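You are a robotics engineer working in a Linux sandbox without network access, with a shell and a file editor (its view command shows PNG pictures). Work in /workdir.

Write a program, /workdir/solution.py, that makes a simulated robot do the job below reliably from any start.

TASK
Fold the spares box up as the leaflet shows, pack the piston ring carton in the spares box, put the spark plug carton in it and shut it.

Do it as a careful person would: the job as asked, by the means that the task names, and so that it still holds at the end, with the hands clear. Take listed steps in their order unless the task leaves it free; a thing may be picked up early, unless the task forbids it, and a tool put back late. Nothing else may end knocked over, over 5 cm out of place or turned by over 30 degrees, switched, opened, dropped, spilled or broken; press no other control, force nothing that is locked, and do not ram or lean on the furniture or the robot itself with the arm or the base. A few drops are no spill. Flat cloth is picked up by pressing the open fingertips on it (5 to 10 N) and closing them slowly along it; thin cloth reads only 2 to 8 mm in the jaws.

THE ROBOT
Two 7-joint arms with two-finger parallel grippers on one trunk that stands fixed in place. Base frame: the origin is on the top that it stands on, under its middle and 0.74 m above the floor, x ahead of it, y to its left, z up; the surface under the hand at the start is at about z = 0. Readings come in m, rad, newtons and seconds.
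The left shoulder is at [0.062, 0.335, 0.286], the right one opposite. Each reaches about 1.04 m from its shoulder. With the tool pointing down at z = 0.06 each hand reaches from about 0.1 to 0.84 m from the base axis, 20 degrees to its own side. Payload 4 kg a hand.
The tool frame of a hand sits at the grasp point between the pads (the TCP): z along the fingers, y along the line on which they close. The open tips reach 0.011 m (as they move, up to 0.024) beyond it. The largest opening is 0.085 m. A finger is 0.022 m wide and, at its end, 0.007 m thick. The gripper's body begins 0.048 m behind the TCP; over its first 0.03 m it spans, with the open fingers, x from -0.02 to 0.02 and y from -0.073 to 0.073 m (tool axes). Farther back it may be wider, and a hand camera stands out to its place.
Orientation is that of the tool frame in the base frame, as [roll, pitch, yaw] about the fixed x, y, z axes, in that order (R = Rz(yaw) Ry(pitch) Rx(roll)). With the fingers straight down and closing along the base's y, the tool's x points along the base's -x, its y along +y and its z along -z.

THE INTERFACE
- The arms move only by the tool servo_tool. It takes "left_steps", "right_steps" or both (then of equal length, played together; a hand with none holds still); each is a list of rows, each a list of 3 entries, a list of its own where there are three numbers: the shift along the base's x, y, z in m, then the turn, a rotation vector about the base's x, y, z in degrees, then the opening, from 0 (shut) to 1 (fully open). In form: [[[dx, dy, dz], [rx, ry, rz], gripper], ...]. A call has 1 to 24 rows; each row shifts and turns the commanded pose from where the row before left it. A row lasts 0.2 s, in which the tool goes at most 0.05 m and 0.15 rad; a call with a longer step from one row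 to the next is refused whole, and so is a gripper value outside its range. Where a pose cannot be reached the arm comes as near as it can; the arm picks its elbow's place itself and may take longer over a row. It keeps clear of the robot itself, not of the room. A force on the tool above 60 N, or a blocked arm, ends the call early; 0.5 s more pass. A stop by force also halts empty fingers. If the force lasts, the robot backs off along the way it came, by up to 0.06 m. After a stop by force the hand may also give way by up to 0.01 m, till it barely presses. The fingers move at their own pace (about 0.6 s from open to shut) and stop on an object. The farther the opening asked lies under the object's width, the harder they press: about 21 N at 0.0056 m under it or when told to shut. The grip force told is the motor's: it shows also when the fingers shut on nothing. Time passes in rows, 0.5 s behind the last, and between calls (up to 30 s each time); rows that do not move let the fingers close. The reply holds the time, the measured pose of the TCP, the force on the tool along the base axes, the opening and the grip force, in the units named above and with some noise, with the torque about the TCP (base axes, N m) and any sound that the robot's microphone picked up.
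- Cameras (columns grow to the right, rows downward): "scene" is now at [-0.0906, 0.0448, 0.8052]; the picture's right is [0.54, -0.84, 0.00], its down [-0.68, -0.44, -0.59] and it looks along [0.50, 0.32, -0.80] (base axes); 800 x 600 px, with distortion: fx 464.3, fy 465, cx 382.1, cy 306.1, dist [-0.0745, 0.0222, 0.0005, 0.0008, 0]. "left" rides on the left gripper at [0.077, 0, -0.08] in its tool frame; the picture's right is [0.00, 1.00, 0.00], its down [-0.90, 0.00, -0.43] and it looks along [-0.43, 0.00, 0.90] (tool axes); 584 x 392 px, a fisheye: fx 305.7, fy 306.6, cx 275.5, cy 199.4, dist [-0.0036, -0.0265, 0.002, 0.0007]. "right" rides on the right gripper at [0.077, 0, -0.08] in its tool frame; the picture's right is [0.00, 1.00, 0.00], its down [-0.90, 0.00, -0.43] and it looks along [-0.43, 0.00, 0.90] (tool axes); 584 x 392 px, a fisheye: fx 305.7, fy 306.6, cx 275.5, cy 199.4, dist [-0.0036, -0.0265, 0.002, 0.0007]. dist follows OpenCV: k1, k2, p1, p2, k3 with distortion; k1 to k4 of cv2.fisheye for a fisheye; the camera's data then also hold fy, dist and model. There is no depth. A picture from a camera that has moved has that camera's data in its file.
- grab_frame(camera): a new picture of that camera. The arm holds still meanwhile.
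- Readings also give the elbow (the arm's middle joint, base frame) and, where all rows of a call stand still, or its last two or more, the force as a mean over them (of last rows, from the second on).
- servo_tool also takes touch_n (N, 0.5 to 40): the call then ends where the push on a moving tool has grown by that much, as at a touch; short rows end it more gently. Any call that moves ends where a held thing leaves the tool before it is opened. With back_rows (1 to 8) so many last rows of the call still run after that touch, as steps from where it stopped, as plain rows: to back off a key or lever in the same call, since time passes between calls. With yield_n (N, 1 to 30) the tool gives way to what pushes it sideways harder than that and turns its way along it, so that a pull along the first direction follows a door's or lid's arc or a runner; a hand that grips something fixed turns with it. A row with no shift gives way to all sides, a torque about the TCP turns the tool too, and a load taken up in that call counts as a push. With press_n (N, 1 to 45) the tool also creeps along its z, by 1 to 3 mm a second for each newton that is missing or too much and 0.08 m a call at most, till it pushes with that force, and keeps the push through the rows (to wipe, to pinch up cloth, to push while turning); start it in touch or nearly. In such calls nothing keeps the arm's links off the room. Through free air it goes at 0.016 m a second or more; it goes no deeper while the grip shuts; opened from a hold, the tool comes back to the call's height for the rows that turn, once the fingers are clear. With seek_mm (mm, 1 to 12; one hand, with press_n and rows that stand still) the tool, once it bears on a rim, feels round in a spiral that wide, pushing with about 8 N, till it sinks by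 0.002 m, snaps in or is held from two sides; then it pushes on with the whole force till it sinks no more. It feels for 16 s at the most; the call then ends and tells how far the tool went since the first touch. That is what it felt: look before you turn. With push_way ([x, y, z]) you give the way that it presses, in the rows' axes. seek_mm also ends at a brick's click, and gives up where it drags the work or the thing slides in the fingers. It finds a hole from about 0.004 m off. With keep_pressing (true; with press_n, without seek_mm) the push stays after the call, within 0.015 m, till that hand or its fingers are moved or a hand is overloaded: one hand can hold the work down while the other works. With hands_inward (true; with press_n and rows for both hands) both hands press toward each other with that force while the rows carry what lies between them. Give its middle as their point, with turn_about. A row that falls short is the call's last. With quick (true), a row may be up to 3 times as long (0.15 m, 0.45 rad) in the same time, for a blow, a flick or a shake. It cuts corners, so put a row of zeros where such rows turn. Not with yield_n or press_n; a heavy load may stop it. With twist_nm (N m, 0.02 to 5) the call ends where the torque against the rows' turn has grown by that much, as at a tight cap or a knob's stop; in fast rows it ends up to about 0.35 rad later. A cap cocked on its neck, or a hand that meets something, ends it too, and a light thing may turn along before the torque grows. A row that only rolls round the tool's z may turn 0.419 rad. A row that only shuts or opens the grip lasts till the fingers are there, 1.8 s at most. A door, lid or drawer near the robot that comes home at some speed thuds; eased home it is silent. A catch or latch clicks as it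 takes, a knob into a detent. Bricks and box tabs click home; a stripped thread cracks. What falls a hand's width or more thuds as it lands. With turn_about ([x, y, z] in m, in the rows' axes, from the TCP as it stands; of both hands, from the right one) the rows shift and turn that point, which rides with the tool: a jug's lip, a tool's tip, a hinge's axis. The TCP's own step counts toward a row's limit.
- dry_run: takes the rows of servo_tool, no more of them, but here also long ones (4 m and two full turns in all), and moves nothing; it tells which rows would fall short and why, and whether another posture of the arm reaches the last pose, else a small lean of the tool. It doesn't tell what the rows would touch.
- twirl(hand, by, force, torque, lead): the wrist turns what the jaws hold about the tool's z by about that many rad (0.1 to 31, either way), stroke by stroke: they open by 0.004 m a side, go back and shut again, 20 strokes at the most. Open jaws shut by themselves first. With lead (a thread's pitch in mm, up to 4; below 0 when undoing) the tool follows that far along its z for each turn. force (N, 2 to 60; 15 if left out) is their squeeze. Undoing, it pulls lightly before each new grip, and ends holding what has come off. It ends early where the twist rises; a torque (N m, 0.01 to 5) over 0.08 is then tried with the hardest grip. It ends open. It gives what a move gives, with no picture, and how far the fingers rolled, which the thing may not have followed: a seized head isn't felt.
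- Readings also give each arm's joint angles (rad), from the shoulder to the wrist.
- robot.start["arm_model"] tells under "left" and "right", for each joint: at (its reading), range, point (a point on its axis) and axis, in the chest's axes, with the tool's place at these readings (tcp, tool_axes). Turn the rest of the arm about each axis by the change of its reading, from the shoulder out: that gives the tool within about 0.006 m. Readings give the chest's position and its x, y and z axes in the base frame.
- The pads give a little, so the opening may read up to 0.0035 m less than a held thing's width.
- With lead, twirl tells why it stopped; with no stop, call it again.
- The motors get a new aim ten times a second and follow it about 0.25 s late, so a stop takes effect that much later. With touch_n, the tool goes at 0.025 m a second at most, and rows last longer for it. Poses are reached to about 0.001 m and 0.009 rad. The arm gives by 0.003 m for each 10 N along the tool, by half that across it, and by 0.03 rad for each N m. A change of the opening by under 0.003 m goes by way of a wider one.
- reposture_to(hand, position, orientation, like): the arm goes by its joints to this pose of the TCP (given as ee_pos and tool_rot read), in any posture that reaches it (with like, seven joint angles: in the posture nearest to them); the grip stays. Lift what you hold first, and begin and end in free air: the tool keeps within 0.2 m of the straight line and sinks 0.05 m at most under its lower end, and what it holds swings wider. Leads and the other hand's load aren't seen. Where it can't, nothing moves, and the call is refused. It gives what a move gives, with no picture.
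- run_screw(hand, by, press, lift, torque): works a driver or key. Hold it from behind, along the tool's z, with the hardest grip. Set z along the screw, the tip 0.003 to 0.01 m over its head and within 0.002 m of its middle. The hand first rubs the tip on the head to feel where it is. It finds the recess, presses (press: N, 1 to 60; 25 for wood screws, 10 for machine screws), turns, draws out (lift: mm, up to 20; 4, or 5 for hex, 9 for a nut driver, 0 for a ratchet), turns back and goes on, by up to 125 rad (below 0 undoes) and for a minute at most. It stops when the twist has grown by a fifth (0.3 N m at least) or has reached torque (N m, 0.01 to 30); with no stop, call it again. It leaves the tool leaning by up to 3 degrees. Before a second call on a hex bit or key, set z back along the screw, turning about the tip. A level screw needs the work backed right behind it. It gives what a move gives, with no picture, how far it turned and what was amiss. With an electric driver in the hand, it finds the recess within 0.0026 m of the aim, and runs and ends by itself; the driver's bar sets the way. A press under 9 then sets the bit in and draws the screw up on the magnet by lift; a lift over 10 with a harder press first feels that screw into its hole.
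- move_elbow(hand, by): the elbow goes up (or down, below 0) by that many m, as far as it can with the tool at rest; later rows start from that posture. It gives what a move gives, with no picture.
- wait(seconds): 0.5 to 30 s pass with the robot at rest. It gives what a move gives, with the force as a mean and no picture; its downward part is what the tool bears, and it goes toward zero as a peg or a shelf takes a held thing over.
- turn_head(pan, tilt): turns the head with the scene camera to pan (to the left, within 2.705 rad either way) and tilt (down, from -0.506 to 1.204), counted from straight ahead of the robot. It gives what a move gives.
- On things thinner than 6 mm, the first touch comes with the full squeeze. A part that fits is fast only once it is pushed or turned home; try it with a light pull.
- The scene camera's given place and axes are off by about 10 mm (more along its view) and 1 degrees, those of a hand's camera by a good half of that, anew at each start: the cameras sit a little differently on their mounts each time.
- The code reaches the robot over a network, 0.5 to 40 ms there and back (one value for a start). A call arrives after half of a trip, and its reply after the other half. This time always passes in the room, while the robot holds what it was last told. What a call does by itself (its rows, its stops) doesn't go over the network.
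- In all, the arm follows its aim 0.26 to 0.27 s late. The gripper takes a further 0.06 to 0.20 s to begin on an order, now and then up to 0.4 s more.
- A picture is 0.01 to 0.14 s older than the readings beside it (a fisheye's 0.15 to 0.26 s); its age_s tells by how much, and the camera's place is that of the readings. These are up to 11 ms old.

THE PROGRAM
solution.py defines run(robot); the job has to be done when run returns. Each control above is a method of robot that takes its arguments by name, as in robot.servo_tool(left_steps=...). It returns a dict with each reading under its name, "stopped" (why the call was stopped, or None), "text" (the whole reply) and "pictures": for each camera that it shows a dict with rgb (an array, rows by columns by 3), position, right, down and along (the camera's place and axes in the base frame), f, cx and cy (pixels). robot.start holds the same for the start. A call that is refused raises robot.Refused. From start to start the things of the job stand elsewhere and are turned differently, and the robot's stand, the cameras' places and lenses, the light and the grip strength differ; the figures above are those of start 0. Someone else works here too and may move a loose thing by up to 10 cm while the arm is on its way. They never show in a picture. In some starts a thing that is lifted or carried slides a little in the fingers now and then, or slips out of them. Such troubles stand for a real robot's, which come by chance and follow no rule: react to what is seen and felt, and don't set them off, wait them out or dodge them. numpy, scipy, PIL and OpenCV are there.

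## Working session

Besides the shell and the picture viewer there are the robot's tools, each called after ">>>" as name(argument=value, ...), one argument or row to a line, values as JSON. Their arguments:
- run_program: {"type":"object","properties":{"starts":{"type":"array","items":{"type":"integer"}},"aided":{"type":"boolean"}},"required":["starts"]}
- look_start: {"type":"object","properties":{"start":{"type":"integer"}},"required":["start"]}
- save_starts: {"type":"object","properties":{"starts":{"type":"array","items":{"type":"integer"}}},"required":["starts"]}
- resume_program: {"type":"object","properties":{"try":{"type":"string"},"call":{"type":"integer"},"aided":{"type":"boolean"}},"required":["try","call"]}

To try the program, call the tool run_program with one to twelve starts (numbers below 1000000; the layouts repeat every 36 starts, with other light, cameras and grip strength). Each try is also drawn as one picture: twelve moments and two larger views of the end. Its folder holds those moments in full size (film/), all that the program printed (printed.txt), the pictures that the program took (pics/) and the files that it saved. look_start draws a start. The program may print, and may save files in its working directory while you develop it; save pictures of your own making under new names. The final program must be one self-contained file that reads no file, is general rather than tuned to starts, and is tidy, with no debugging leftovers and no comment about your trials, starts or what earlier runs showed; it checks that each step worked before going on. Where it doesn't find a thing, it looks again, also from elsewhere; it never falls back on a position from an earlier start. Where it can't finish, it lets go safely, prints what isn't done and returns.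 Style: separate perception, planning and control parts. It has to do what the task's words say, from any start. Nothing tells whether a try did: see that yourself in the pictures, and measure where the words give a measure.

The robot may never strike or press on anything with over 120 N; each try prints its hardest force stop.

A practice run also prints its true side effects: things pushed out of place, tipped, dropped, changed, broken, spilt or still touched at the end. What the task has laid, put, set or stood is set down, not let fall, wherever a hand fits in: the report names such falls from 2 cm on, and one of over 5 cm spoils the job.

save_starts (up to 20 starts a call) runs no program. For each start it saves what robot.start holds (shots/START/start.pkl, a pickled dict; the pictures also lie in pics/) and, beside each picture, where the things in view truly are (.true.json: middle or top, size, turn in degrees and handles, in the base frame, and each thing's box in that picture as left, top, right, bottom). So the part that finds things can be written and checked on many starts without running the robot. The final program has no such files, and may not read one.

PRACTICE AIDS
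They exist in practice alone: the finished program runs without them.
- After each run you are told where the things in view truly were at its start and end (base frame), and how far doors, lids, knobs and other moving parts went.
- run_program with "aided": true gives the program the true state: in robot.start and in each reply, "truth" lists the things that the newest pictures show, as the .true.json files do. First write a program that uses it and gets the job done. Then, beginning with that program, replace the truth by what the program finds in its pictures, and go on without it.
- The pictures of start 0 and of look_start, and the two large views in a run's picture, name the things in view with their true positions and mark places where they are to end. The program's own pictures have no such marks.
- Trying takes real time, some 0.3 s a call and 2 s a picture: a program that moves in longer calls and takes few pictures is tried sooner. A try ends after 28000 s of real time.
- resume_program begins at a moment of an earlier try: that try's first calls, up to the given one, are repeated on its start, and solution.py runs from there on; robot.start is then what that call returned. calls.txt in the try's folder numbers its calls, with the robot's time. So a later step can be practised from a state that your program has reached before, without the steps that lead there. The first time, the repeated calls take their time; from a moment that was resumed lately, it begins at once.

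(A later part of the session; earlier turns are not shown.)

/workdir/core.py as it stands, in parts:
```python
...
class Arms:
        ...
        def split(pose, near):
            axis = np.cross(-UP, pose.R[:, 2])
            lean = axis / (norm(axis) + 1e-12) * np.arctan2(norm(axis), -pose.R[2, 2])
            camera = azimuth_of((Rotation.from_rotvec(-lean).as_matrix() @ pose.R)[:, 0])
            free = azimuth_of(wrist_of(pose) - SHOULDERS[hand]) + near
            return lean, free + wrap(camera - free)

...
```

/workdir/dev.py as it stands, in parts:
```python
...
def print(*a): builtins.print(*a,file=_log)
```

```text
truly, parts that move: spares box right back ear turns from 90 (shut) to 0 (open) degrees: 0 at the start, -24.3 to 166.2 on the way, 89.4 at the end; spares box right side turns from 90 (shut) to 0 (open) degrees: -0 at the start, -0 to 144.9 on the way, 89.5 at the end; spares box right lid wing turns from 90 (shut) to 0 (open) degrees: 0 at the start, 0 to 149.8 on the way, 88.2 at the end; spares box right front ear turns from 90 (shut) to 0 (open) degrees: -0 at the start, -24.3 to 169.3 on the way, 89.6 at the end; spares box back wall turns from 90 (shut) to 0 (open) degrees: -0 at the start, -0.3 to 90.5 on the way, 87.5 at the end; spares box lid turns from 90 (shut) to 0 (open) degrees: -0 at the start, -0.7 to 92 on the way, 92 at the end; spares box front wall turns from 90 (shut) to 0 (open) degrees: -0 at the start, -0 to 90.6 on the way, 89.5 at the end; spares box lid flap turns from 90 (shut) to 0 (open) degrees: 0 at the start, 0 to 105.2 on the way, 87.7 at the end
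The spares box is folded, packed and shut.

start 1114: the program ran to its end; ended at 711 s after 306 calls; force stops 0; side effects: none; picture: runs/070_start1114/film.png
truly, at the start (base frame, m): spares box middle [0.29, 0.371, 0.002], turned 62.0 degrees; piston ring carton middle [0.487, 0.2, 0.009], turned 154.0 degrees; spares box inside top [0.289, 0.372, 0.003], turned 62.0 degrees; spark plug carton middle [0.614, 0.077, 0.011], turned 162.0 degrees; bottle cap middle [0.587, -0.544, 0.194], turned 135.0 degrees; solvent bottle middle [0.587, -0.544, 0.099], turned 135.0 degrees; spares box right side middle [0.342, 0.471, 0.002], turned to -0.0 degrees (shut 90.0, open 0.0); spares box right front ear middle [0.429, 0.425, 0.002], turned to -0.0 degrees (shut 90.0, open 0.0); spares box right back ear middle [0.256, 0.515, 0.002], turned to 0.0 degrees (shut 90.0, open 0.0); wash pan middle [0.75, -0.382, 0.051], turned 135.0 degrees; spares box front wall middle [0.377, 0.326, 0.002], turned to -0.0 degrees (shut 90.0, open 0.0); spares box wall top middle [0.402, 0.313, 0.002], turned to -0.0 degrees (shut 90.0, open 0.0); spares box inner wall middle [0.427, 0.3, 0.002], turned to -0.0 degrees (shut 90.0, open 0.0); spares box back wall middle [0.204, 0.416, 0.002], turned to -0.0 degrees (shut 90.0, open 0.0); spares box right lid wing middle [0.167, 0.55, 0.002], turned to 0.0 degrees (shut 90.0, open 0.0); spares box lid middle [0.123, 0.459, 0.002], turned to 0.0 degrees (shut 90.0, open 0.0)
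truly, at the end (base frame, m): spares box middle [0.513, 0.227, 0.002], turned 45.0 degrees; spares box inside top [0.512, 0.228, 0.003], turned 45.0 degrees; sweet wrapper middle [0.514, 0.006, 0.0], its own corners [[0.527, 0.023, 0.0], [0.492, 0.004, 0.0], [0.5, -0.012, 0.0], [0.535, 0.007, 0.0]], 100% lying open; pebble middle [0.52, 0.029, 0.002], turned -175.0 degrees; spares box back wall middle [0.462, 0.279, 0.027], turned to 87.5 degrees (shut 90.0, open 0.0); spares box left back ear middle [0.423, 0.235, 0.027], turned to 89.6 degrees (shut 90.0, open 0.0); spares box lid middle [0.508, 0.232, 0.052], turned to 93.0 degrees (shut 90.0, open 0.0); spares box wall top middle [0.561, 0.178, 0.053], turned to 81.2 degrees (shut 90.0, open 0.0); spares box left lid wing middle [0.452, 0.173, 0.033], turned to 90.4 degrees (shut 90.0, open 0.0); spares box left side middle [0.451, 0.166, 0.027], turned to 89.4 degrees (shut 90.0, open 0.0); spares box front wall middle [0.563, 0.176, 0.027], turned to 89.5 degrees (shut 90.0, open 0.0); spares box right lid wing middle [0.569, 0.288, 0.033], turned to 88.5 degrees (shut 90.0, open 0.0); fallen leaf middle [0.785, 0.035, 0.002], turned 18.0 degrees; spares box inner wall middle [0.558, 0.181, 0.028], turned to 97.9 degrees (shut 90.0, open 0.0); spares box lid flap middle [0.555, 0.184, 0.03], turned to 86.8 degrees (shut 90.0, open 0.0); spares box right side middle [0.574, 0.288, 0.027], turned to 90.2 degrees (shut 90.0, open 0.0)
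truly, parts that move: spares box right side turns from 90 (shut) to 0 (open) degrees: -0 at the start, -0 to 144.8 on the way, 90.2 at the end; spares box right front ear turns from 90 (shut) to 0 (open) degrees: -0 at the start, -23.9 to 167.8 on the way, 89.6 at the end; spares box right back ear turns from 90 (shut) to 0 (open) degrees: 0 at the start, -23.9 to 168.5 on the way, 89.5 at the end; spares box front wall turns from 90 (shut) to 0 (open) degrees: -0 at the start, -0 to 90.6 on the way, 89.5 at the end; spares box wall top turns from 90 (shut) to 0 (open) degrees: -0 at the start, -0 to 97.5 on the way, 81.2 at the end; spares box inner wall turns from 90 (shut) to 0 (open) degrees: -0 at the start, -0.4 to 108.7 on the way, 97.9 at the end; spares box back wall turns from 90 (shut) to 0 (open) degrees: -0 at the start, -0.4 to 90.5 on the way, 87.5 at the end; spares box right lid wing turns from 90 (shut) to 0 (open) degrees: 0 at the start, 0 to 150.4 on the way, 88.5 at the end
The spares box is folded, packed and shut.
```

```bash
cd /workdir; ls runs | tail -20; cmp solution.py core.py && echo same; ls runs/070_start1080; cat runs/070_start1112/printed.txt | head -50
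```

```text
069_start13
069_start14
069_start16
069_start22
069_start3
069_start5
069_start6
069_start7
070_start1080
070_start1098
070_start1099
070_start1100
070_start1103
070_start1104
070_start1105
070_start1106
070_start1109
070_start1110
070_start1112
070_start1114
same
calls.txt
film
film.png
pics
printed.txt
solution.py
The spares box is folded, packed and shut.
```

View /workdir/runs/070_start1112/film.png

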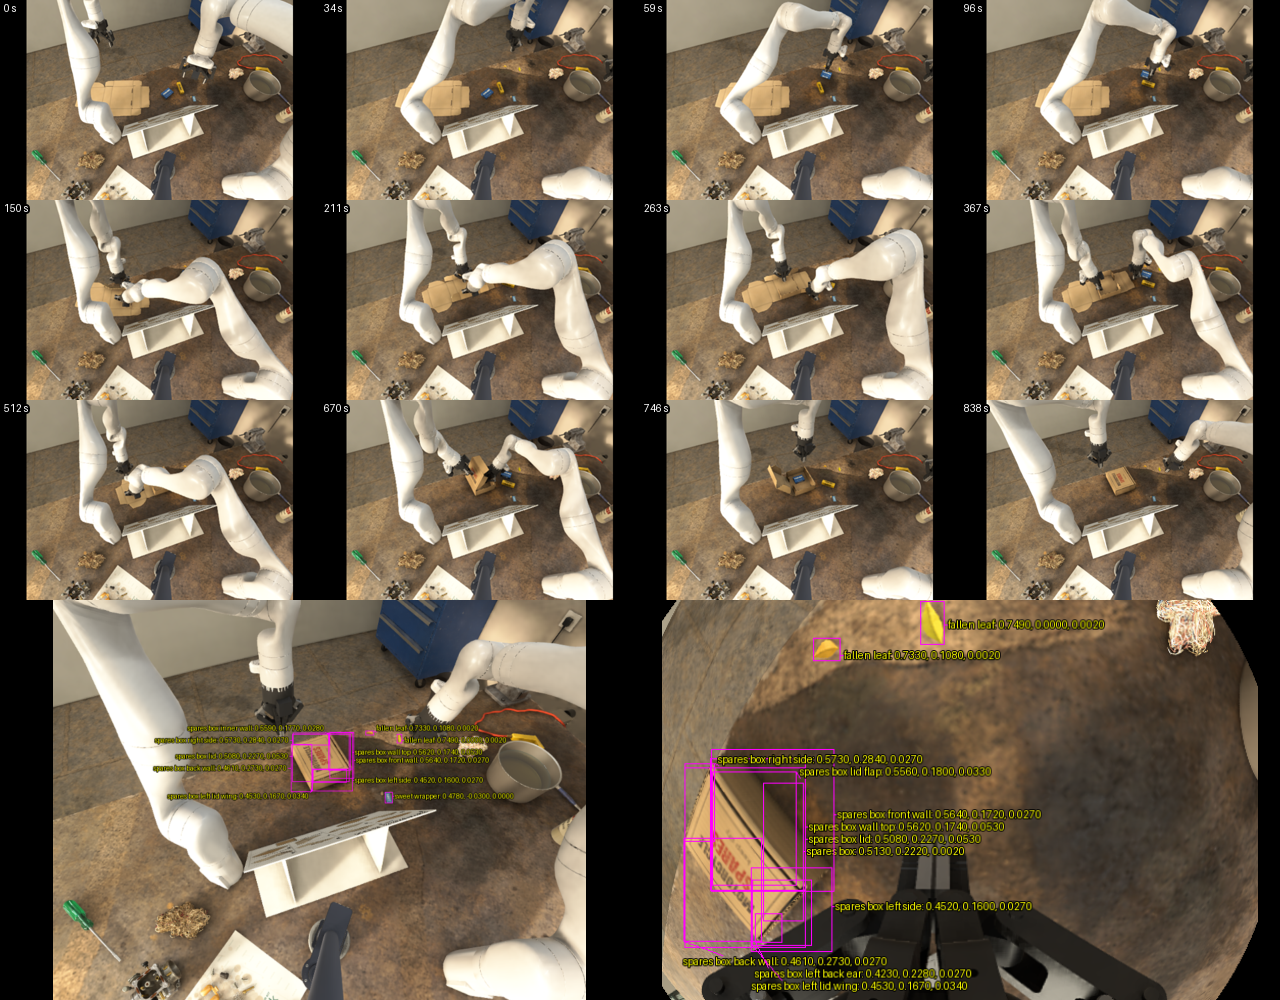

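```bash
cd /workdir; for d in runs/070_*; do echo $d $(wc -l < $d/calls.txt) $(tail -1 $d/calls.txt | cut -c1-80) $(ls $d/pics | wc -l); done; head -20 runs/070_start1112/calls.txt | cut -c1-200; ls runs/070_start1112/film; cat src/g_job.py
```

```text
runs/070_start1080 324 324 738.1 s grab_frame 92
runs/070_start1098 316 316 718.2 s grab_frame 92
runs/070_start1099 304 304 700.4 s grab_frame 84
runs/070_start1100 288 288 670.9 s grab_frame 78
runs/070_start1103 305 305 697.9 s grab_frame 84
runs/070_start1104 301 301 701.8 s grab_frame 84
runs/070_start1105 303 303 697.4 s grab_frame 84
runs/070_start1106 322 322 736.7 s grab_frame 92
runs/070_start1109 315 315 717.8 s grab_frame 88
runs/070_start1110 318 318 729.0 s grab_frame 92
runs/070_start1112 362 362 837.9 s grab_frame 102
runs/070_start1114 306 306 710.7 s grab_frame 84
1 0.1 s grab_frame
2 6.7 s servo_tool
3 10.5 s servo_tool
4 13.1 s reposture_to
5 18.1 s servo_tool
6 18.1 s grab_frame
7 21.5 s servo_tool
8 21.5 s grab_frame
9 26.1 s servo_tool
10 27.5 s reposture_to
11 27.6 s grab_frame
12 31.5 s servo_tool
13 31.5 s grab_frame
14 33.7 s servo_tool
15 33.7 s grab_frame
16 36.7 s servo_tool
17 36.7 s grab_frame
18 38.9 s servo_tool
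19 38.9 s grab_frame
20 42.7 s servo_tool
00_0s.png
01_34s.png
02_59s.png
03_96s.png
04_150s.png
05_211s.png
06_263s.png
07_367s.png
08_512s.png
09_670s.png
10_746s.png
11_838s.png
# ========================================================================================== the job

class Job:
    """Goes through the leaflet's steps; looks at the outcome of each and repeats it if need be."""

    def __init__(self, robot):
        self.arms = Arms(robot)
        self.watch = Watch(robot, self.arms)
        self.folder = Folder(self.arms, self.watch)
        self.carrier = Carrier(self.arms, self.watch)
        self.leaflet_home = None                # known once the leaflet has to make way

    def stages(self):
        def fold(name, place, act, angles, slack):
            return name, partial(self.fold, name, place, act, angles, slack)

        folder = self.folder
        return [
            ("finding the blank", self.find_blank),
            ("finding the cartons", self.watch.find_cartons),
            ("getting the blank within reach", self.bring_out),
            fold("the far side", None, partial(folder.fold_far, FAR_SIDE),
                 {"far side": 85, "far back ear": -10, "far front ear": -10}, 4),
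            fold("the near side", TRAY_PLACE, partial(folder.fold_near, NEAR_SIDE),
                 {"near side": 85, "near back ear": -10, "near front ear": -10}, 4),
            fold("the near ears", TRAY_PLACE, folder.fold_near_ears, {"near back ear": 89, "near front ear": 89}, 10),
            fold("the far ears", TRAY_PLACE, folder.fold_far_ears, {"far back ear": 89, "far front ear": 89}, 10),
            fold("the front wall", TRAY_PLACE, folder.fold_front,
                 {"front wall": 90, "wall top": 81, "inner wall": 98}, 15),
            fold("the far wing", LID_PLACE, partial(folder.fold_far, FAR_WING), {"far wing": 90}, 4.5),
            fold("the near wing", LID_PLACE, partial(folder.fold_near, NEAR_WING), {"near wing": 90}, 4.5),
            fold("the lid's flap", LID_PLACE, folder.fold_flap, {"flap": 58}, 15),
            fold("the back wall", LID_PLACE, folder.raise_lid, {"back wall": 45, "lid": 10}, 15),
            *((f"packing the {carton.name}", partial(self.pack, carton)) for carton in CARTONS),
            ("shutting the lid", self.shut),
            ("tidying up", self.put_leaflet_back),
        ]

    def attempt(self, act, *arguments):
        """Whether `act` ran to its end; if not, the hands let go and withdraw."""
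        try:
            act(*arguments)
        except Setback:
            self.arms.withdraw()
            return False
        return True

    def find_blank(self):
        watch = self.watch
        for view in watch.head_views():
            if not watch.sight_blank(view):
                continue
            if lies_awkwardly(watch.box) and not watch.leaflet:
                self.set_leaflet_aside()
            if watch.measure_blank():
                return
        raise Unfinished("the blank is not to be found within reach")

    def move_leaflet(self, place):
        for _ in range(TRIES):
            if self.watch.hover_over_leaflet().near(place, 0.025, 8):
                return
            if not self.attempt(self.carrier.carry_leaflet, place):
                self.watch.sight_leaflet()
        raise Unfinished("the leaflet could not be moved")

    def set_leaflet_aside(self):
        watch = self.watch
        watch.sight_leaflet()
        if gap_to(working_room(watch.box), watch.leaflet.outline()) < -0.05:
            self.leaflet_home = watch.hover_over_leaflet()
            views = [watch.look(TRAY_PLACE, *lookout) for lookout in BEYOND_LOOKOUTS]
            self.move_leaflet(leaflet_stand(watch.box, clutter_in(views, BEYOND, 0.012)))

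    def put_leaflet_back(self):
        if not self.leaflet_home:
            return
        for _ in range(TRIES):
            distance = way_to_clear(self.watch.box, Leaflet(self.leaflet_home))
            if not distance:
                self.move_leaflet(self.leaflet_home)
                return
            self.attempt(self.folder.shove, distance + 0.015)
            self.watch.inspect()
        raise Unfinished("the box could not be moved from the leaflet's place")

    def bring_out(self):
        watch = self.watch
        if not lies_awkwardly(watch.box):
            return
        way_out, fruitless = route(watch.box.frame, TURNING_PLACE, LID_END), 0
        for _ in range(6 * TRIES):
            self.make_ready(None)
            before = watch.box.frame
            self.attempt(self.folder.nudge, *best_nudge(before, way_out, fruitless))
            watch.inspect()
            fruitless = fruitless + 1 if watch.box.frame.near(before, 0.01, 3) else 0
            if watch.box.frame.near(TURNING_PLACE, 0.04, 8):
                return
        raise Unfinished("the blank could not be brought within reach of both hands")

    def make_ready(self, place, parking=True):
        """Set aside the cartons that are in the way, and draw the box to `place` if one is asked."""
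        watch = self.watch
        for _ in range(2 * TRIES):
            in_the_way = parking and cartons_in_the_way(watch.box, watch.cartons)
            if in_the_way:
                self.attempt(self.carrier.park, in_the_way[0])
            elif place and not watch.box.frame.near(place, 0.012, 4):
                self.attempt(self.folder.draw, place)
            else:
                return
            watch.inspect()
        raise Unfinished("the working place could not be put in order")

    def fold(self, name, place, act, angles, slack):
        for tried in range(TRIES):
            self.make_ready(place)
            smooth = self.attempt(act)
            if smooth:
                self.watch.expect(angles=angles)
            self.watch.inspect(angles)
            lacking = max(angles[panel] - self.watch.box.angles[panel] for panel in leading_panels(angles))
            if lacking < slack + tried and (smooth or tried):
                return
        raise Unfinished(f"{name} would not stay folded")

    def is_packed(self, carton):
        return carton in self.watch.in_view and lies_inside(carton, self.watch.cartons[carton], self.watch.box)

    def pack(self, carton):
        for tried in range(TRIES + 2):
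            smooth = self.attempt(self.carrier.pack, carton)
            self.watch.inspect()
            if self.is_packed(carton) and (smooth or tried >= TRIES - 1):
                return
        raise Unfinished(f"the {carton.name} could not be laid in the box")

    def shut(self):
        for carton in CARTONS:
            if not self.is_packed(carton):
                self.pack(carton)
        angles = {"back wall": 88, "lid": 92}
        for _ in range(TRIES):
            if not is_tucked_in(self.watch.box):
                self.make_ready(LID_PLACE, parking=False)
            if self.attempt(self.folder.shut_lid):
                self.watch.expect(angles=angles)
            self.watch.inspect(angles)
            if is_shut(self.watch.box) and not self.watch.in_view:
                return
        raise Unfinished("the lid would not stay shut")


def run(robot):
    job = Job(robot)
    stages = job.stages()
    for index, (_, work) in enumerate(stages):
        try:
            work()
        except (Unfinished, Setback, robot.Refused) as trouble:
            job.arms.withdraw()
            print(f"Stopped, because {trouble}. Not done: {', '.join(name for name, _ in stages[index:])}.")
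            return
    print("The spares box is folded, packed and shut.")
```

```bash
cd /workdir; ls runs/070_start1100/pics | head -100 | tr '\n' ' '; echo; python3 - <<'E'
import glob,re
for d in sorted(glob.glob('runs/070_*')):
    L=[l.split() for l in open(d+'/calls.txt')]
    s=''.join({'grab_frame':'G','servo_tool':'.','reposture_to':'R','turn_head':'H','move_elbow':'e','wait':'w','dry_run':'d'}.get(l[3],'?') for l in L)
    print(d[-4:],s)
E
```

```text
000_left.json 000_left.png 000_right.json 000_right.png 000_scene.json 000_scene.png 001_scene.json 001_scene.png 007_left.json 007_left.png 009_left.json 009_left.png 013_left.json 013_left.png 016_left.json 016_left.png 018_left.json 018_left.png 032_left.json 032_left.png 051_left.json 051_left.png 054_left.json 054_left.png 062_left.json 062_left.png 072_left.json 072_left.png 087_left.json 087_left.png 094_left.json 094_left.png 114_left.json 114_left.png 122_left.json 122_left.png 144_left.json 144_left.png 150_left.json 150_left.png 186_left.json 186_left.png 188_left.json 188_left.png 195_left.json 195_left.png 205_left.json 205_left.png 218_left.json 218_left.png 226_left.json 226_left.png 239_left.json 239_left.png 249_left.json 249_left.png 261_left.json 261_left.png 269_left.json 269_left.png 284_left.json 284_left.png 287_left.json 287_left.png 292_left.json 292_left.png 298_left.json 298_left.png 300_left.json 300_left.png 302_left.json 302_left.png 307_left.json 307_left.png 312_left.json 312_left.png 333_left.json 333_left.png 
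1080 G..R.G.G.G.RG.G.G.G.G........RG.RG.G.G.........RG..........G........w...G.G......G.......G.......w...G.....G................G.......G.................G....G...............................G.G.....G........G.......w...G.......G.......w...RG........G......w...G.......G.......w....G..G....G....G..G....G....G.............w....G
1098 G...G.G.G.G.G.G.G.G........G.G.G.G........RG.........G........w...G.G.....G.......G........w...G.....G................G......G.................RG....G..............................G.G.....G........G.......w...G......G.......w...G.........G......w...G.......G.......w....G.R.G....G....G.G....G....G.............w....G
1099 G..R.G.G.RG.G.G.G.G.G........RG.........G........w...G.G.....G.......G........w...G.....G................G......G.................RG....G...............................G.G.....G.........G.......w...G......G.......w...G........G......w...G.......G.......w....G...G....G....G.G....G....G.............w....G
1100 G...G.G.RG.G.G..........G........w...RG.G.....G.......G.......w...G.....G................G......G.................RG....G...............................G.G.....G........G.......w...G......G.......w...G........G......w...G.......G.......w....G..G....G....G.G.G....G....G.............w....G
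1103 G...RG.G.RG.G.G.G.G.G........RG.........G........w...G.G.....G.......G........w...G.....G................G......G.................G....G................................G.G.....RG........G.......w...G......G.......w...G.........G......w...G........G.......w....G..G....G....G.G....G....G.............w....G
1104 G..R.RG.G.RG.G.G.G.G.G........RG.........G........w...G.G.....G......G........w...G.....G................G......G.................RG....G..............................G.G.....G........G.......w...G......G.......w...G........G......w...G.......G.......w....G..G....G....G.G....G....G.............w....G
1105 G...RG.G.RG.G.G.G.G.G........RG..........G........w...G.G.....RG.......G........w...G....G................G......G.................G....G...............................G.G.....G........G.......w...G......G.......w...G........G......w...RG.......G.......w....G..G....G....G.G....G....G.............w....G
1106 G..R.G.G.RG.G.G.G.G.G........RG.RG.G.G........RG.........G........w...G.G.....G......G........w...G.....G................G......G.................RG....G...............................G.G.....G.........G.......w...G.......G.......w...G.........G......w...G.......G.......w....G...G....G....G.G....G....G.............w....G
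1109 G..R.RG.G.RG.G.G.G.G.G........RG.........G.........w...G.G.....G.......G.......w...G.....G................G.......G.................RG.....G..............................G.G.....G........G.......w...G......G.......w...G.........G......w...G.......G.......w....G..G.....G....G.G......G.G....G....G.............w....G
1110 G..R.G.G.RG.G.G.G.G.G........RG.G.G.G........G.........G........w...G.G.....RG......G.......w...G.....G.................G......G.................G....G...............................G.G.....G........G.......w...G......G......w...G........G.......w...RG.......G.......w....G...G....G....G.G....G....G.............w....G
1112 G..R.G.G.RG.G.G.G.G.G.........G.G.G.G.G.........G..........G........w...G.G.....RG......G.......w...G.....G................G......G.................G.....G..................................G.G.....G.........G.......w...G........G.........w...G......G......w...RG.........G......w...G.......G.......w....G...G........G.G....G....G..G....G....G.............w....RG
1114 G....G.G.G.G.G.G.G.G........RG.........G........w...G.G......G.......G........w...G.....G................G......G.................G.....G...............................G.G.....RG.........G........w...G......G.......w...G.........G......w...G.......G.......w....G..G....G....G.G....G....G.............w....G
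```

```bash
cd /workdir; cat src/f_watch.py; cat src/f_skills.py
```

```text
# ================================================================ control: taking the cameras round

class Watch:
    """Knows where the things are, and takes the cameras round to find out."""

    def __init__(self, robot, arms):
        self.robot = robot
        self.arms = arms
        self.mount = np.zeros(6)                # of the left hand's camera
        self.box = None                         # as it should be by now
        self.last_seen = None
        self.leaflet = None                     # looked for only if it may be in the way
        self.cartons = {}                       # where each was last seen
        self.in_view = []                       # the cartons seen at the last inspection
        self.right_away = False
        self.left_at_rest = raised(arms.aim[LEFT], high_way)

    def expect(self, frame=None, angles=()):
        self.box = self.box.changed(frame, angles)

    def guesses(self):
        """The box as it should be, and as it is if the last moves came to nothing."""
        return [self.box] if self.last_seen in (None, self.box) else [self.box, self.last_seen]

    def fly(self, hand, pose):
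        if hand == RIGHT and self.right_away:
            self.right_away = False
            self.arms.fly(RIGHT, RIGHT_READY, high_way)
        self.arms.fly(hand, pose, clearance_over(filter(None, [*self.guesses(), self.leaflet])))

    def right_aside(self):
        if not self.right_away and norm(self.arms.aim[RIGHT].p - RIGHT_READY.p) > 0.01:
            self.fly(RIGHT, RIGHT_READY)
            self.arms.straighten(RIGHT)

    def right_well_away(self):
        if not self.right_away:
            self.arms.fly(RIGHT, RIGHT_AWAY, high_way)
            self.arms.straighten(RIGHT)
            self.right_away = True

    def shoot(self, camera=LEFT):
        arms, picture = self.arms, self.robot.grab_frame(camera=camera)["pictures"][camera]
        spheres = [hand_spheres(arms.measured(hand), hand == camera) for hand in SHOULDERS]
        if camera == LEFT:
            return View(picture, self.mount, np.vstack(spheres))
        spheres += [arm_spheres(hand, arms.measured(hand), arms.reading[f"{hand}_elbow"]) for hand in SHOULDERS]
        return View(picture, np.zeros(6), np.vstack(spheres))

    def look(self, frame, *lookout):
        self.fly(LEFT, viewpoint(frame, *lookout))
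        self.arms.straighten(LEFT)
        return self.shoot()

    def head_views(self):
        yield self.shoot("scene")
        for pan in (0.6, 0.0, 1.2, -0.6):
            self.robot.turn_head(pan=pan, tilt=1.0)
            yield self.shoot("scene")

    def sight_blank(self, view):
        self.box, score = search_box(view, Box(Frame(view.middle, 0)), 0.3, ALL_TURNS)
        return score > BLANK_SEEN and self.box.frame.near(TURNING_PLACE, 0.7, 180)

    def sight_leaflet(self):
        self.arms.fly(LEFT, self.left_at_rest, high_way)
        for leaflet, score in map(search_leaflet, self.head_views()):
            if score > LEAFLET_SEEN:
                self.leaflet = leaflet
                return
        raise Unfinished("the leaflet is not to be found")

    def hover_over_leaflet(self):
        """Bring the open left hand over the leaflet, and correct its place if it stands out from there."""
        self.right_well_away()
        self.arms.fly(LEFT, leaflet_grip(self.leaflet.frame, FULL_OPENING, 0.13), high_way)
        self.arms.straighten(LEFT)
        leaflet, score = match_leaflet(self.shoot(), self.leaflet.frame)
        if score > LEAFLET_MATCHED:
            self.leaflet = leaflet
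        return self.leaflet.frame

    def measure_blank(self):
        """Three views of the blank tell both its exact place and how the hand's camera sits."""
        self.right_well_away()
        self.mount = np.zeros(6)
        views = [self.look(self.box.frame, *lookout) for lookout in BLANK_LOOKOUTS]
        box, _ = search_box(views[1], self.box, 0.12, ALL_TURNS)
        self.box = self.last_seen = fit_box(views, box, calibrate=True, reaches=(24, 16, 10, 6, 3, 2, 2))
        self.mount = views[0].mount
        return min(agreement([view], self.box) for view in views) > 0.65

    def inspect(self, panels=()):
        """Look the box over from above, to learn where it lies now and how `panels` stand."""
        views = []
        for lookout in box_lookouts(self.guesses(), panels):
            try:
                self.right_aside()
                views = views[-1:] + [self.look(self.box.frame, *lookout)]
            except Setback:
                self.arms.withdraw()
                continue
            box = recognise(views, self.guesses(), list(panels))
            if box:
                self.box = self.last_seen = box
                self.in_view = [carton for carton in CARTONS if self.spot(carton, views[-1:])]
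                return
        raise Unfinished("the box cannot be made out")

    def confirm(self):
        """Make sure, from where the left hand is, that the box still lies as it was seen."""
        views = [self.shoot()]
        box = fit_box(views, self.box, reaches=(8, 5, 3))
        if agreement(views, box) < 0.3:
            raise Setback("the box is not where it was seen")

    def spot(self, carton, views, may_lean=True):
        walls = self.box.walls() if may_lean else []
        place, score = max((search_carton(view, carton, walls) for view in views), key=lambda found: found[1])
        if score > CARTON_SEEN:
            self.cartons[carton] = place
        return score > CARTON_SEEN

    def look_over_table(self):
        self.right_well_away()
        return [self.look(TRAY_PLACE, *lookout) for lookout in TABLE_LOOKOUTS[:2]]

    def find_cartons(self, cartons=CARTONS):
        views = self.look_over_table()
        lookouts = (NEAR_LOOKOUTS if self.leaflet else ()) + TABLE_LOOKOUTS[2:]
        for carton in cartons:
            further = ([self.look(TRAY_PLACE, *lookout)] for lookout in lookouts)
            if not (self.spot(carton, views) or any(self.spot(carton, more) for more in further)):
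                raise Unfinished(f"the {carton.name} is not to be found")

    def hover_over(self, carton):
        """Bring the open left hand over the carton, till it is seen right under the fingers."""
        self.right_well_away()
        for may_lean in (True, True, True, False, False):       # glare can make a flat one seem to lean
            place = self.cartons[carton]
            if grip_leeway(carton, place) > 0:
                self.fly(LEFT, carton_grip(carton, place, 0.07, FULL_OPENING))
                view = self.shoot()
            else:
                view = self.look(Frame(place.origin, TRAY_PLACE.yaw), 0, 0, 0.2, 90)
            if not self.spot(carton, [view], may_lean):
                self.find_cartons([carton])
            if self.cartons[carton].near(place, 0.02, 180):
                return self.cartons[carton]
        raise Setback(f"the {carton.name} is not where it was seen")


# ========================================================================= control: the hands' work

class Folder:
    """The folding moves.  Each one works on the box as it was last seen."""

    def __init__(self, arms, watch):
        self.arms = arms
        self.watch = watch

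    @property
    def frame(self):
        return self.watch.box.frame

    def fly(self, hand, point, R, opening=0.0):
        self.watch.fly(hand, tip_pose(self.frame, point, R, opening))

    def hold_down(self, hand, spot, R, newtons):
        self.fly(hand, (*spot, 0.075), R)
        self.arms.lower(hand, tip_pose(self.frame, (*spot, 0.015 - tip_corners(R)[:, 2].min()), R))
        self.arms.press(hand, newtons)

    def meet_edge(self, hand, edge, outward, R, newtons):
        """Slide a fingertip over the table till it bears on a cut edge.

        Returns the pose for a given place of its leading corner, where that corner is now, and
        how far the arm gives under the load.
        """
        arms, frame = self.arms, self.frame
        corners = tip_corners(R)
        corner = corners[corners @ outward < (corners @ outward).min() + 0.001].mean(axis=0)

        def pose(point):
            return tip_pose(frame, point - corner, R)

        def felt():
            return frame.local(arms.tip(hand)) + corner

        edge, way = vec(edge[0], edge[1], 0), frame.R @ outward
        arms.move(hand, [pose(edge + outward * 0.006 + UP * 0.006)], step=0.02)
        arms.move(hand, [pose(edge + outward * 0.006 - UP * 0.0007)], step=0.004, rest=2)
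        overhanging = felt()[2] < -0.0002
        if overhanging:                         # beyond the table's edge: slide in just over it
            arms.shift(hand, UP * (0.0003 - felt()[2]), rest=2)
            arms.shift(hand, -way * 0.007, step=0.003, rest=1)
            arms.shift(hand, -way * 0.004 - UP * 0.001, step=0.003, rest=2)
        else:
            arms.shift(hand, -way * 0.011 - UP * max(0, felt()[2]), step=0.003, rest=2)
        for _ in range(3):
            load = arms.force(hand) @ way
            if load > 0.85 * newtons:
                break
            sink = 0 if overhanging else np.clip(felt()[2] - 0.0002, 0, 0.001)
            arms.shift(hand, -way * min(0.005, (newtons - load) / 1600) - UP * sink, step=0.003, rest=2)
        if arms.force(hand) @ way < 0.6 * newtons:
            raise Setback("the finger did not meet the card's edge")
        return pose, felt(), (arms.measured(hand).p - arms.aim[hand].p) @ way

    def start_crease(self, hand, fold, R):
        """Lift a flat panel by its edge, far enough that a fingertip gets under it afterwards."""
        outward, length = heading(fold.outward), fold.length
        pose, edge, give = self.meet_edge(hand, vec(*fold.crease, 0) + outward * length, outward, R, 11)
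        crease = (edge - outward * length) * (1, 1, 0)
        self.arms.move(hand, [pose(crease + outward * ((length - give) * np.cos(a) - 0.002 * np.sin(a))
                                   + UP * (length - give / 2) * np.sin(a))
                              for a in np.radians((3, 6, 9, 12, 15, 20, 25, 30, 35, 40))], rest=1)
        self.arms.move(hand, [pose(crease + outward * (length * out + 0.008) + UP * up)
                              for out, up in ((0.77, 0.62 * length), (1, 0.4 * length), (1, 0.003))], step=0.02)

    def fold_panel(self, hand, fold, camera, lean_back=0):
        """Raise a panel, press it over, hold it there and let it spring back."""
        arms, outward, length = self.arms, heading(fold.outward), fold.length
        crease = vec(*fold.crease, CARD / 2)
        if self.watch.box.angles[fold.panel] < 20:
            self.start_crease(hand, fold, attitude(camera))

        def behind(angle):
            if angle <= 65:
                point = (crease + length * slope(outward, angle) - outward * 0.004
                         - UP * np.interp(angle, (10, 60), (0.007, 0.009)))
                return touch_pose(self.frame, point, attitude(camera), -outward)
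            R = attitude(camera, fold.outward, np.interp(angle, (60, 130), (0, lean_back)))
            inward = slope(outward, angle + 90)
            point = crease + (length - 0.009) * slope(outward, angle) - inward * CARD / 2
            return touch_pose(self.frame, point, R, inward)

        start = touch_pose(self.frame, crease + outward * (length + 0.006) + UP * 0.002, attitude(camera), -outward)
        angles = [10, 15, 22, 30, 40, 50, 60, 75, *np.linspace(90, fold.overfold, 7)]
        arms.move(hand, [start] + [behind(angle) for angle in angles], rest=1)
        if fold.sink:
            arms.shift(hand, -UP * fold.sink, step=0.002)
        arms.wait(fold.seconds)
        arms.move(hand, [behind(angle) for angle in np.linspace(fold.overfold, 0.45 * fold.overfold, 6)])

    def fold_far(self, fold):
        u = fold.crease[0]
        self.fly(LEFT, (u, fold.crease[1] + fold.length + 0.018, 0.06), attitude(90))
        self.hold_down(RIGHT, (u, -0.03), holding_attitude(self.frame, (u, -0.03), self.arms.reading["left_elbow"]), 25)
        self.watch.confirm()
        self.fold_panel(LEFT, fold, 90)

    def fold_near(self, fold):
        u = fold.crease[0]
        self.hold_down(LEFT, (u, -fold.crease[1] - 0.047), attitude(90, 90, 12), 30)
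        self.fly(RIGHT, (u, fold.crease[1] - fold.length - 0.018, 0.06), attitude(90))
        self.watch.confirm()
        self.fold_panel(RIGHT, fold, 90, lean_back=25)

    def fold_flap(self):
        self.fly(LEFT, (-0.315, 0, 0.06), attitude(180))
        self.hold_down(RIGHT, (-0.16, 0), attitude(0, -30, 18), 28)
        self.watch.confirm()
        self.fold_panel(LEFT, LID_FLAP, 180)

    def nudge(self, path, outcome):
        """Set a fingertip on the table beside the flat blank, and push it along."""
        arms = self.arms
        self.watch.fly(LEFT, path[0])
        arms.move(LEFT, [path[1]], step=0.03)
        arms.move(LEFT, [path[2]._replace(p=path[2].p - UP * 0.008)], step=0.005, touch=3)
        if arms.measured(LEFT).p[2] > path[2].p[2] + 0.008:
            raise Setback("something is in the finger's way")
        self.watch.expect(frame=outcome)
        arms.move(LEFT, path[2:-2], step=0.013, rest=1)
        arms.move(LEFT, path[-2:], step=0.03)

    def shove(self, distance):
        """Push the shut box along v, with both open fingers on its near side."""
        R, start, frame = attitude(90), -SIDE - 0.03, self.frame
        self.fly(LEFT, (0, start, 0.075), R, FULL_OPENING)
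        self.arms.lower(LEFT, tip_pose(frame, (0, start, 0.015), R, FULL_OPENING))
        self.watch.expect(frame=frame.moved(0, distance))
        self.arms.shift(LEFT, frame.R @ (0, distance + 0.017, 0), step=0.01, rest=1)
        self.arms.shift(LEFT, frame.R @ (0, -0.015, 0.065), step=0.02)

    def draw(self, place):
        """Take the upright far side between the left fingers and slide the box to `place`."""
        R = attitude(0)
        self.fly(LEFT, (0, SIDE, 0.075), R, 0.034)
        self.watch.confirm()
        self.arms.lower(LEFT, tip_pose(self.frame, (0, SIDE, 0.022), R, 0.034))
        path = [tip_pose(passed, (0, SIDE, 0.022), R) for passed in route(self.frame, place, LID_END)]
        self.arms.move(LEFT, path[:1], rest=4)
        if self.arms.measured(LEFT).opening < 0.001:
            raise Setback("the fingers shut beside the wall")
        self.watch.expect(frame=place)
        self.arms.move(LEFT, path[1:], step=0.01, rest=2)
        self.arms.move(LEFT, [tip_pose(place, (0, SIDE, z), R, 0.034) for z in (0.022, 0.022, 0.022, 0.075)])

    def fold_ear(self, hand, side, end, camera, pitch=0):
        """Sweep an ear inward, then pinch it against its side so that it stays square."""
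        def jaws(u, inner, outer, height=0.014, lean=2):
            point = vec(0, side * SIDE, CARD / 2) + rot_x(-2 * side) @ (end * u, -side * (inner + outer) / 2, height)
            return tip_pose(self.frame, point, rot_x(-side * lean) @ attitude(camera, 0, pitch), abs(inner - outer))

< truncated lines 307-343 >
... walls], rest=1)
            half = 0.6 * walls[-1]
            self.arms.move(RIGHT, [pose(front_point(half, 2 * half) + (0.012, 0, 0.0005 - sink)),
                                   pose(vec(0.193, FRONT_LINE, 0.001 * walls[-1] - 0.005))], step=0.01)

    def front_jaws(self, point, opening, pitch=0):
        """The right hand astride the front wall, with the pad of its inner finger at `point`."""
        R = rot_y(pitch) @ attitude(90, -90, 8)
        return tip_pose(self.frame, np.asarray(point) + R[:, 1] * opening / 2, R, opening)

    def fold_front(self):
        wall, top, inner = (self.watch.box.angles[panel] for panel in ("front wall", "wall top", "inner wall"))
        self.hold_down(LEFT, (-0.04, FRONT_LINE), attitude(170, 155, 16), 22)
        self.watch.confirm()
        if top + inner > 75:
            self.gather_front()
        else:
            self.fly(RIGHT, (0.2, FRONT_LINE, 0.05), attitude(0))
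            if wall + top < 25:
                self.curl_front()
            self.raise_front()
        self.watch.expect(angles=HALF_ROLLED)
        self.roll_front()
        self.click_tabs()

    def raise_front(self):
        """Push the curled strip up and over, then open the jaws astride the front wall."""
        def behind(wall, bend, opening, pitch):
            point = front_point(wall, bend, 0.036) + CARD / 2 * slope(heading(0), wall + bend - 90)
            if wall + bend < 90:
                point[0] = front_point(wall, bend)[0]
            return self.front_jaws(point + rot_y(pitch) @ (FINGER_END, 0, 0) - (0.002, 0, 0), opening, pitch)

        # The jaws stay shut while they push sideways, as a single fingertip would curl under.
        arms = self.arms
        arms.move(RIGHT, [self.front_jaws((u, FRONT_LINE, z), 0) for u, z in ((0.202, 0.02), (0.175, 0.026))],
                  step=0.02)
        arms.move(RIGHT, [behind(*stage) for stage in (
            (20, 40, 0, 0), (30, 55, 0, 0), (40, 62, 0, 0), (55, 70, 0, 5), (70, 72, 0, 8),
            (80, 78, 0, 5), (88, 84, 0, 3))], step=0.008, rest=2)
        if norm(arms.force(RIGHT)) < 1.8:
            raise Setback("the finger did not get behind the front wall")
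        arms.move(RIGHT, [behind(88, 84, opening, 3) for opening in np.linspace(0.004, 0.048, 12)]
                  + [behind(88, 88, 0.048, 10)], rest=2)

    def gather_front(self):
        """Stand a half-rolled wall up again with the outer finger, the inner one on the inner wall."""
        def astride(wall, clear=0.0, opening=0.04):
            pitch = np.interp(wall, (50, 88), (35, 10))
            corner = front_point(wall, 0, -WALL_TOP) + CARD / 2 * slope(heading(0), wall - 90)
            return self.front_jaws(corner + rot_y(pitch) @ (-opening, 0, clear - 0.008), opening, pitch)

        self.watch.fly(RIGHT, astride(40, 0.04))
        self.arms.move(RIGHT, [astride(wall) for wall in range(40, 89, 8)], step=0.008, rest=1)

    def roll_front(self):
        """Roll the inner wall down over the ears and pinch it against the front wall."""
        def jaws(u, z, opening, pitch=0):
            return self.front_jaws((u, FRONT_LINE, z), opening, pitch)

        arms = self.arms
        arms.move(RIGHT, [jaws(0.036, 0.045, 0.04, 8), jaws(0.036, 0.035, 0.038, 5), jaws(0.036, 0.025, 0.038, 3),
                          jaws(0.037, 0.015, 0.038), jaws(0.038, 0.008, 0.037)], step=0.008, rest=1)
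        arms.move(RIGHT, [jaws(0.046, 0.008, 0.028)], step=0.008, rest=4)
        for z in (0.008, 0.006, 0.005):         # the tabs scrape over the floor, and may stick on it
            arms.move(RIGHT, [jaws(0.056, z, 0.018)], step=0.008, rest=4)
            arms.move(RIGHT, [jaws(0.068, z, 0)], step=0.008, rest=4)
            if arms.measured(RIGHT).opening < 0.012:
                break
        else:
            raise Setback("the inner wall would not go home")
        arms.move(RIGHT, [jaws(0.068, 0.003, 0)], rest=4)
        arms.move(RIGHT, [jaws(0.053, 0.006, 0.03)], rest=3)
        arms.shift(RIGHT, UP * 0.068)

    def click_tabs(self):
        """Press on the top of the front wall till both its tabs are heard to go into their slots."""
        for v in (FRONT_LINE, -0.047, 0.047):
            self.arms.move(RIGHT, [self.front_jaws((0.066, v, RIM + z), 0) for z in (0.02, 0.008)], rest=3)
            self.arms.move(RIGHT, [self.front_jaws((0.066, v, RIM - 0.006), 0)], step=0.003, rest=2)
            self.arms.shift(RIGHT, UP * 0.03)
            if self.arms.clicks >= 2:
                return
        raise Setback("the tabs did not click home")

    def swing_back_wall(self):
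        """Break the back wall's crease by swinging the lid up by its far wing."""
        crease, level = vec(BACK, 0, CARD / 2), rot_y(-20) @ attitude(180)

        def on_wing(angle, opening=0.0, clear=0.0):
            point = vec(-0.196, LID_SIDE, 0.017) - level[:, 2] * clear
            return tip_pose(self.frame, crease + rot_y(angle) @ (point - crease), rot_y(angle) @ level, opening)

        arms = self.arms
        self.watch.fly(LEFT, on_wing(0, 0.034, 0.05))
        self.hold_down(RIGHT, (0.03, -0.015), attitude(0, -10, 25), 20)
        self.watch.confirm()
        arms.move(LEFT, [on_wing(0, 0.034)], step=0.02)
        arms.move(LEFT, [on_wing(0)], rest=4)
        if arms.measured(LEFT).opening < 0.001:
            raise Setback("the fingers shut beside the wing")
        arms.move(LEFT, [on_wing(angle) for angle in (2, 5, *range(10, 56, 5), 55, 55, 48, 41, 34, 27)])
        arms.set_opening(LEFT, 0.026)
        arms.move(LEFT, [on_wing(27, 0.026, 0.05)])

    def raise_lid(self):
        """Stand the back wall up from behind and crease the lid forward on it."""
        R = attitude(180, 172, 35)

        def behind(wall, lid):
            """Wedge the finger under the lid's end, then bring it down toward the back wall."""
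            if wall + lid < 55:
                point = lid_point(wall, lid, LID) + 0.02 * slope(heading(0), -55)
            else:
                point = lid_point(wall, lid, np.interp(wall + lid, (55, 75), (LID - 0.02, 0.075)))
            return touch_pose(self.frame, (point[0], 0, max(point[2], 0.021)), R, heading(0))

        arms, start = self.arms, touch_pose(self.frame, (-0.28, 0, 0.021), R, heading(0))
        if self.watch.box.angles["back wall"] < 10:
            self.swing_back_wall()
            self.watch.expect(angles={"back wall": 17})
            self.watch.fly(LEFT, start)
        else:
            self.watch.fly(LEFT, start)
            self.hold_down(RIGHT, (0.03, -0.015), attitude(0, -10, 25), 20)
        arms.move(LEFT, [behind(wall, 0) for wall in range(10, 91, 5)]
                  + [behind(90, lid) for lid in (5, 10, 15, 20, 24)], step=0.02)
        arms.wait(8)
        arms.move(LEFT, [behind(wall, 10) for wall in (90, 80, 70, 60, 50, 42, 35)], step=0.03)
        arms.shift(LEFT, self.frame.R @ (-0.04, 0, 0))

    def on_lid(self, wall, lid, along=0.12, opening=0.0):
        """The left hand behind the box, its foremost finger on the lid."""
        R = attitude(90, 172, 33)
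        finger = tip_corners(R, (opening / 2, opening / 2 + FINGER_END))
        corner = leading(finger, slope(heading(180), wall + lid + 90))
        return tip_pose(self.frame, lid_point(wall, lid, along) - corner, R, opening)

    def lower_lid(self, drop):
        """From ajar, with one left finger on the lid and the other behind the back wall."""
        ajar = self.on_lid(90, 65, 0.076, FULL_OPENING)
        self.arms.move(LEFT, [ajar._replace(p=ajar.p - UP * drop)], step=0.004, rest=2)
        if norm(self.arms.force(LEFT)) > 15:
            raise Setback("the lid is blocked")

    def tuck_lid_in(self):
        """The left jaws bring the lid over and back the box; the right finger tucks the flap in."""
        arms, frame, on_lid = self.arms, self.frame, self.on_lid
        on_rim, tucking, back = attitude(0, -10, 25), attitude(0, -55, 9), heading(180)

        def on_flap(angle):
            u, _, z = lid_point(90, 65, LID, 0) + FLAP * slope(back, 155 + angle)
            return touch_pose(frame, (u + 0.0005, 0, max(RIM + 0.0025, z - 0.011)), tucking, back)

        self.watch.fly(LEFT, on_lid(25, 10))
        self.watch.fly(RIGHT, touch_pose(frame, (0.061, -0.012, 0.07), on_rim, back))
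        arms.move(RIGHT, [touch_pose(frame, (0.061, -0.012, RIM - 0.0025), on_rim, back)], step=0.005, rest=2)
        if arms.force(RIGHT)[2] < 3:
            raise Setback("the finger did not find the front wall")
        arms.move(LEFT, [on_lid(*angles) for angles in ((40, 10), (55, 15), (70, 15), (85, 15))], step=0.02)
        arms.move(LEFT, [on_lid(90, *stage) for stage in (
            (20, 0.118, 0), (30, 0.11, 0.02), (40, 0.095, 0.05), (47, 0.08, FULL_OPENING))], step=0.01, rest=2)
        arms.move(RIGHT, [touch_pose(frame, (0.075, -0.012, 0.06), on_rim, back),
                          touch_pose(frame, (0.11, 0, 0.07), tucking, back)])
        arms.move(LEFT, [on_lid(90, lid, 0.076, FULL_OPENING) for lid in (53, 59, 65)], step=0.01, rest=1)
        arms.move(RIGHT, [on_flap(angle) for angle in (50, 60, 70, 80, 90, 97, 103)], step=0.005, rest=2)
        self.lower_lid(0.008)
        self.lower_lid(0.016)
        self.watch.expect(angles=LID_AJAR)
        arms.move(RIGHT, [touch_pose(frame, point, tucking, back) for point in ((0.09, 0, 0.062), (0.13, 0, 0.1))],
                  step=0.015)

    def shut_lid(self):
        if is_tucked_in(self.watch.box):
            self.watch.fly(LEFT, self.on_lid(90, 65, 0.076, FULL_OPENING))
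        else:
            self.tuck_lid_in()
        self.lower_lid(0.032)
        self.arms.wait(8)
        self.arms.shift(LEFT, self.frame.R @ (-0.003, 0, 0.01), step=0.003)
        self.arms.shift(LEFT, self.frame.R @ (-0.03, 0, 0.06), step=0.02)


class Carrier:
    """Picks things up and sets them down with the left hand."""

    def __init__(self, arms, watch):
        self.arms = arms
        self.watch = watch

    def holds(self, carton):
        return abs(self.arms.measured(LEFT).opening - carton.size[1]) < 0.007

    def slide(self, carton, place, goal):
        """Put the shut fingers on a carton and draw it out of a tight corner."""
        arms, way = self.arms, goal.origin - place.origin
        path = finger_path([vec(*spot.origin[:2], 0.012) for spot in (place, goal)], azimuth_of(way),
                           azimuth_of(carton_grip(carton, place, 0, 0).R[:, 0]))
        if not path:
            raise Unfinished(f"the {carton.name} lies where no hand can get at it")
        self.watch.fly(LEFT, path[0])
        arms.move(LEFT, [path[1]], step=0.03)
        if arms.move(LEFT, [path[2]], step=0.005, touch=3):
            arms.shift(LEFT, -UP * 0.002, rest=1)
            arms.shift(LEFT, way * (1, 1, 0) + unit(way) * 0.003, step=0.004, rest=1)
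            self.watch.cartons[carton] = goal
        arms.shift(LEFT, -path[0].R[:, 2] * 0.06, step=0.02)

    def pick(self, carton):
        watch, arms, opening = self.watch, self.arms, carton.size[1] + 2 * FINGER_ROOM
        place = watch.hover_over(carton)
        goal = roomy_place(carton, watch.box, watch.cartons)
        if goal is not place:
            self.slide(carton, place, goal)
            place = watch.hover_over(carton)
        if grip_leeway(carton, place) < 0:
            raise Setback(f"the {carton.name} is still out of reach")
        watch.fly(LEFT, carton_grip(carton, place, 0.06, opening))
        if arms.move(LEFT, [carton_grip(carton, place, floor_under(place, watch.box), opening)],
                     step=0.005, rest=1, touch=6):
            arms.shift(LEFT, UP * 0.002)
        arms.set_opening(LEFT, carton.size[1] - 0.012)
        if not self.holds(carton):
            raise Setback(f"the fingers missed the {carton.name}")
        return place

    def bring(self, carton, place, hang):
        """Carry the carton to above `place`, no higher than the box and the other carton ask."""
        margin = 0.023 + hang
        clearance = clearance_over([self.watch.box], least=0.017 + margin, most=RIM + margin, margin=margin)
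        above = carton_grip(carton, place, 0.032, self.arms.aim[LEFT].opening)
        self.arms.fly(LEFT, raised(above, clearance), clearance)
        if not self.holds(carton):
            raise Setback(f"the {carton.name} slipped out of the fingers")

    def set_down(self, carton, place, hang):
        arms = self.arms
        resting = carton_grip(carton, place, floor_under(place, self.watch.box), arms.aim[LEFT].opening)
        arms.move(LEFT, [resting._replace(p=resting.p - UP * 0.006)], step=0.005, touch=4)
        if not self.holds(carton) or arms.measured(LEFT).p[2] > resting.p[2] + 0.014 + hang:
            raise Setback(f"the {carton.name} did not come to rest as it should")
        arms.set_opening(LEFT, carton.size[1] + 0.008)
        arms.shift(LEFT, UP * 0.065, step=0.02)
        self.watch.cartons[carton] = place

    def carry(self, carton, place, check):
        """Move the carton to `place`; if that goes wrong while it is held, put it back."""
        source = self.pick(carton)
        hang = source.origin[2]                 # one that was leaning hangs lower in the fingers
        try:
            self.bring(carton, place, hang)
            check()
            self.set_down(carton, place, hang)
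        except Setback:
            if self.holds(carton):
                self.bring(carton, source, hang)
                self.set_down(carton, source, hang)
            raise
        if hang > 0.01:
            raise Setback(f"the {carton.name} was stood on its edge and has yet to be laid flat")

    def park(self, carton):
        watch = self.watch
        clutter = clutter_in(watch.look_over_table(), PARKING)
        self.carry(carton, parking_place(carton, watch.box, watch.cartons, clutter), lambda: None)

    def pack(self, carton):
        self.carry(carton, self.watch.box.frame.moved(*carton.berth), self.watch.confirm)

    def carry_leaflet(self, place):
        """Take the leaflet by its upper edge, lift it just over the box's height and stand it at `place`."""
        def check_hold():
            if arms.measured(LEFT).opening < 0.001:
                raise Setback("the leaflet is not in the fingers")

        arms, start, lift = self.arms, self.watch.leaflet.frame, UP * (RIM + 0.015)
        arms.move(LEFT, [leaflet_grip(start, FULL_OPENING, 0.08)])
        arms.lower(LEFT, leaflet_grip(start, FULL_OPENING))
        arms.set_opening(LEFT, 0, rest=5)
        try:
            for passed in route(start, place, count=6):
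                check_hold()
                grip = leaflet_grip(passed)
                arms.move(LEFT, [grip._replace(p=grip.p + lift)], step=0.025, rest=1)
        finally:
            arms.shift(LEFT, -lift - UP * 0.015, step=0.005, touch=3)
        check_hold()
        arms.set_opening(LEFT, 0.06)
        arms.shift(LEFT, -arms.aim[LEFT].R[:, 2] * 0.1)
        self.watch.leaflet = Leaflet(place)
```

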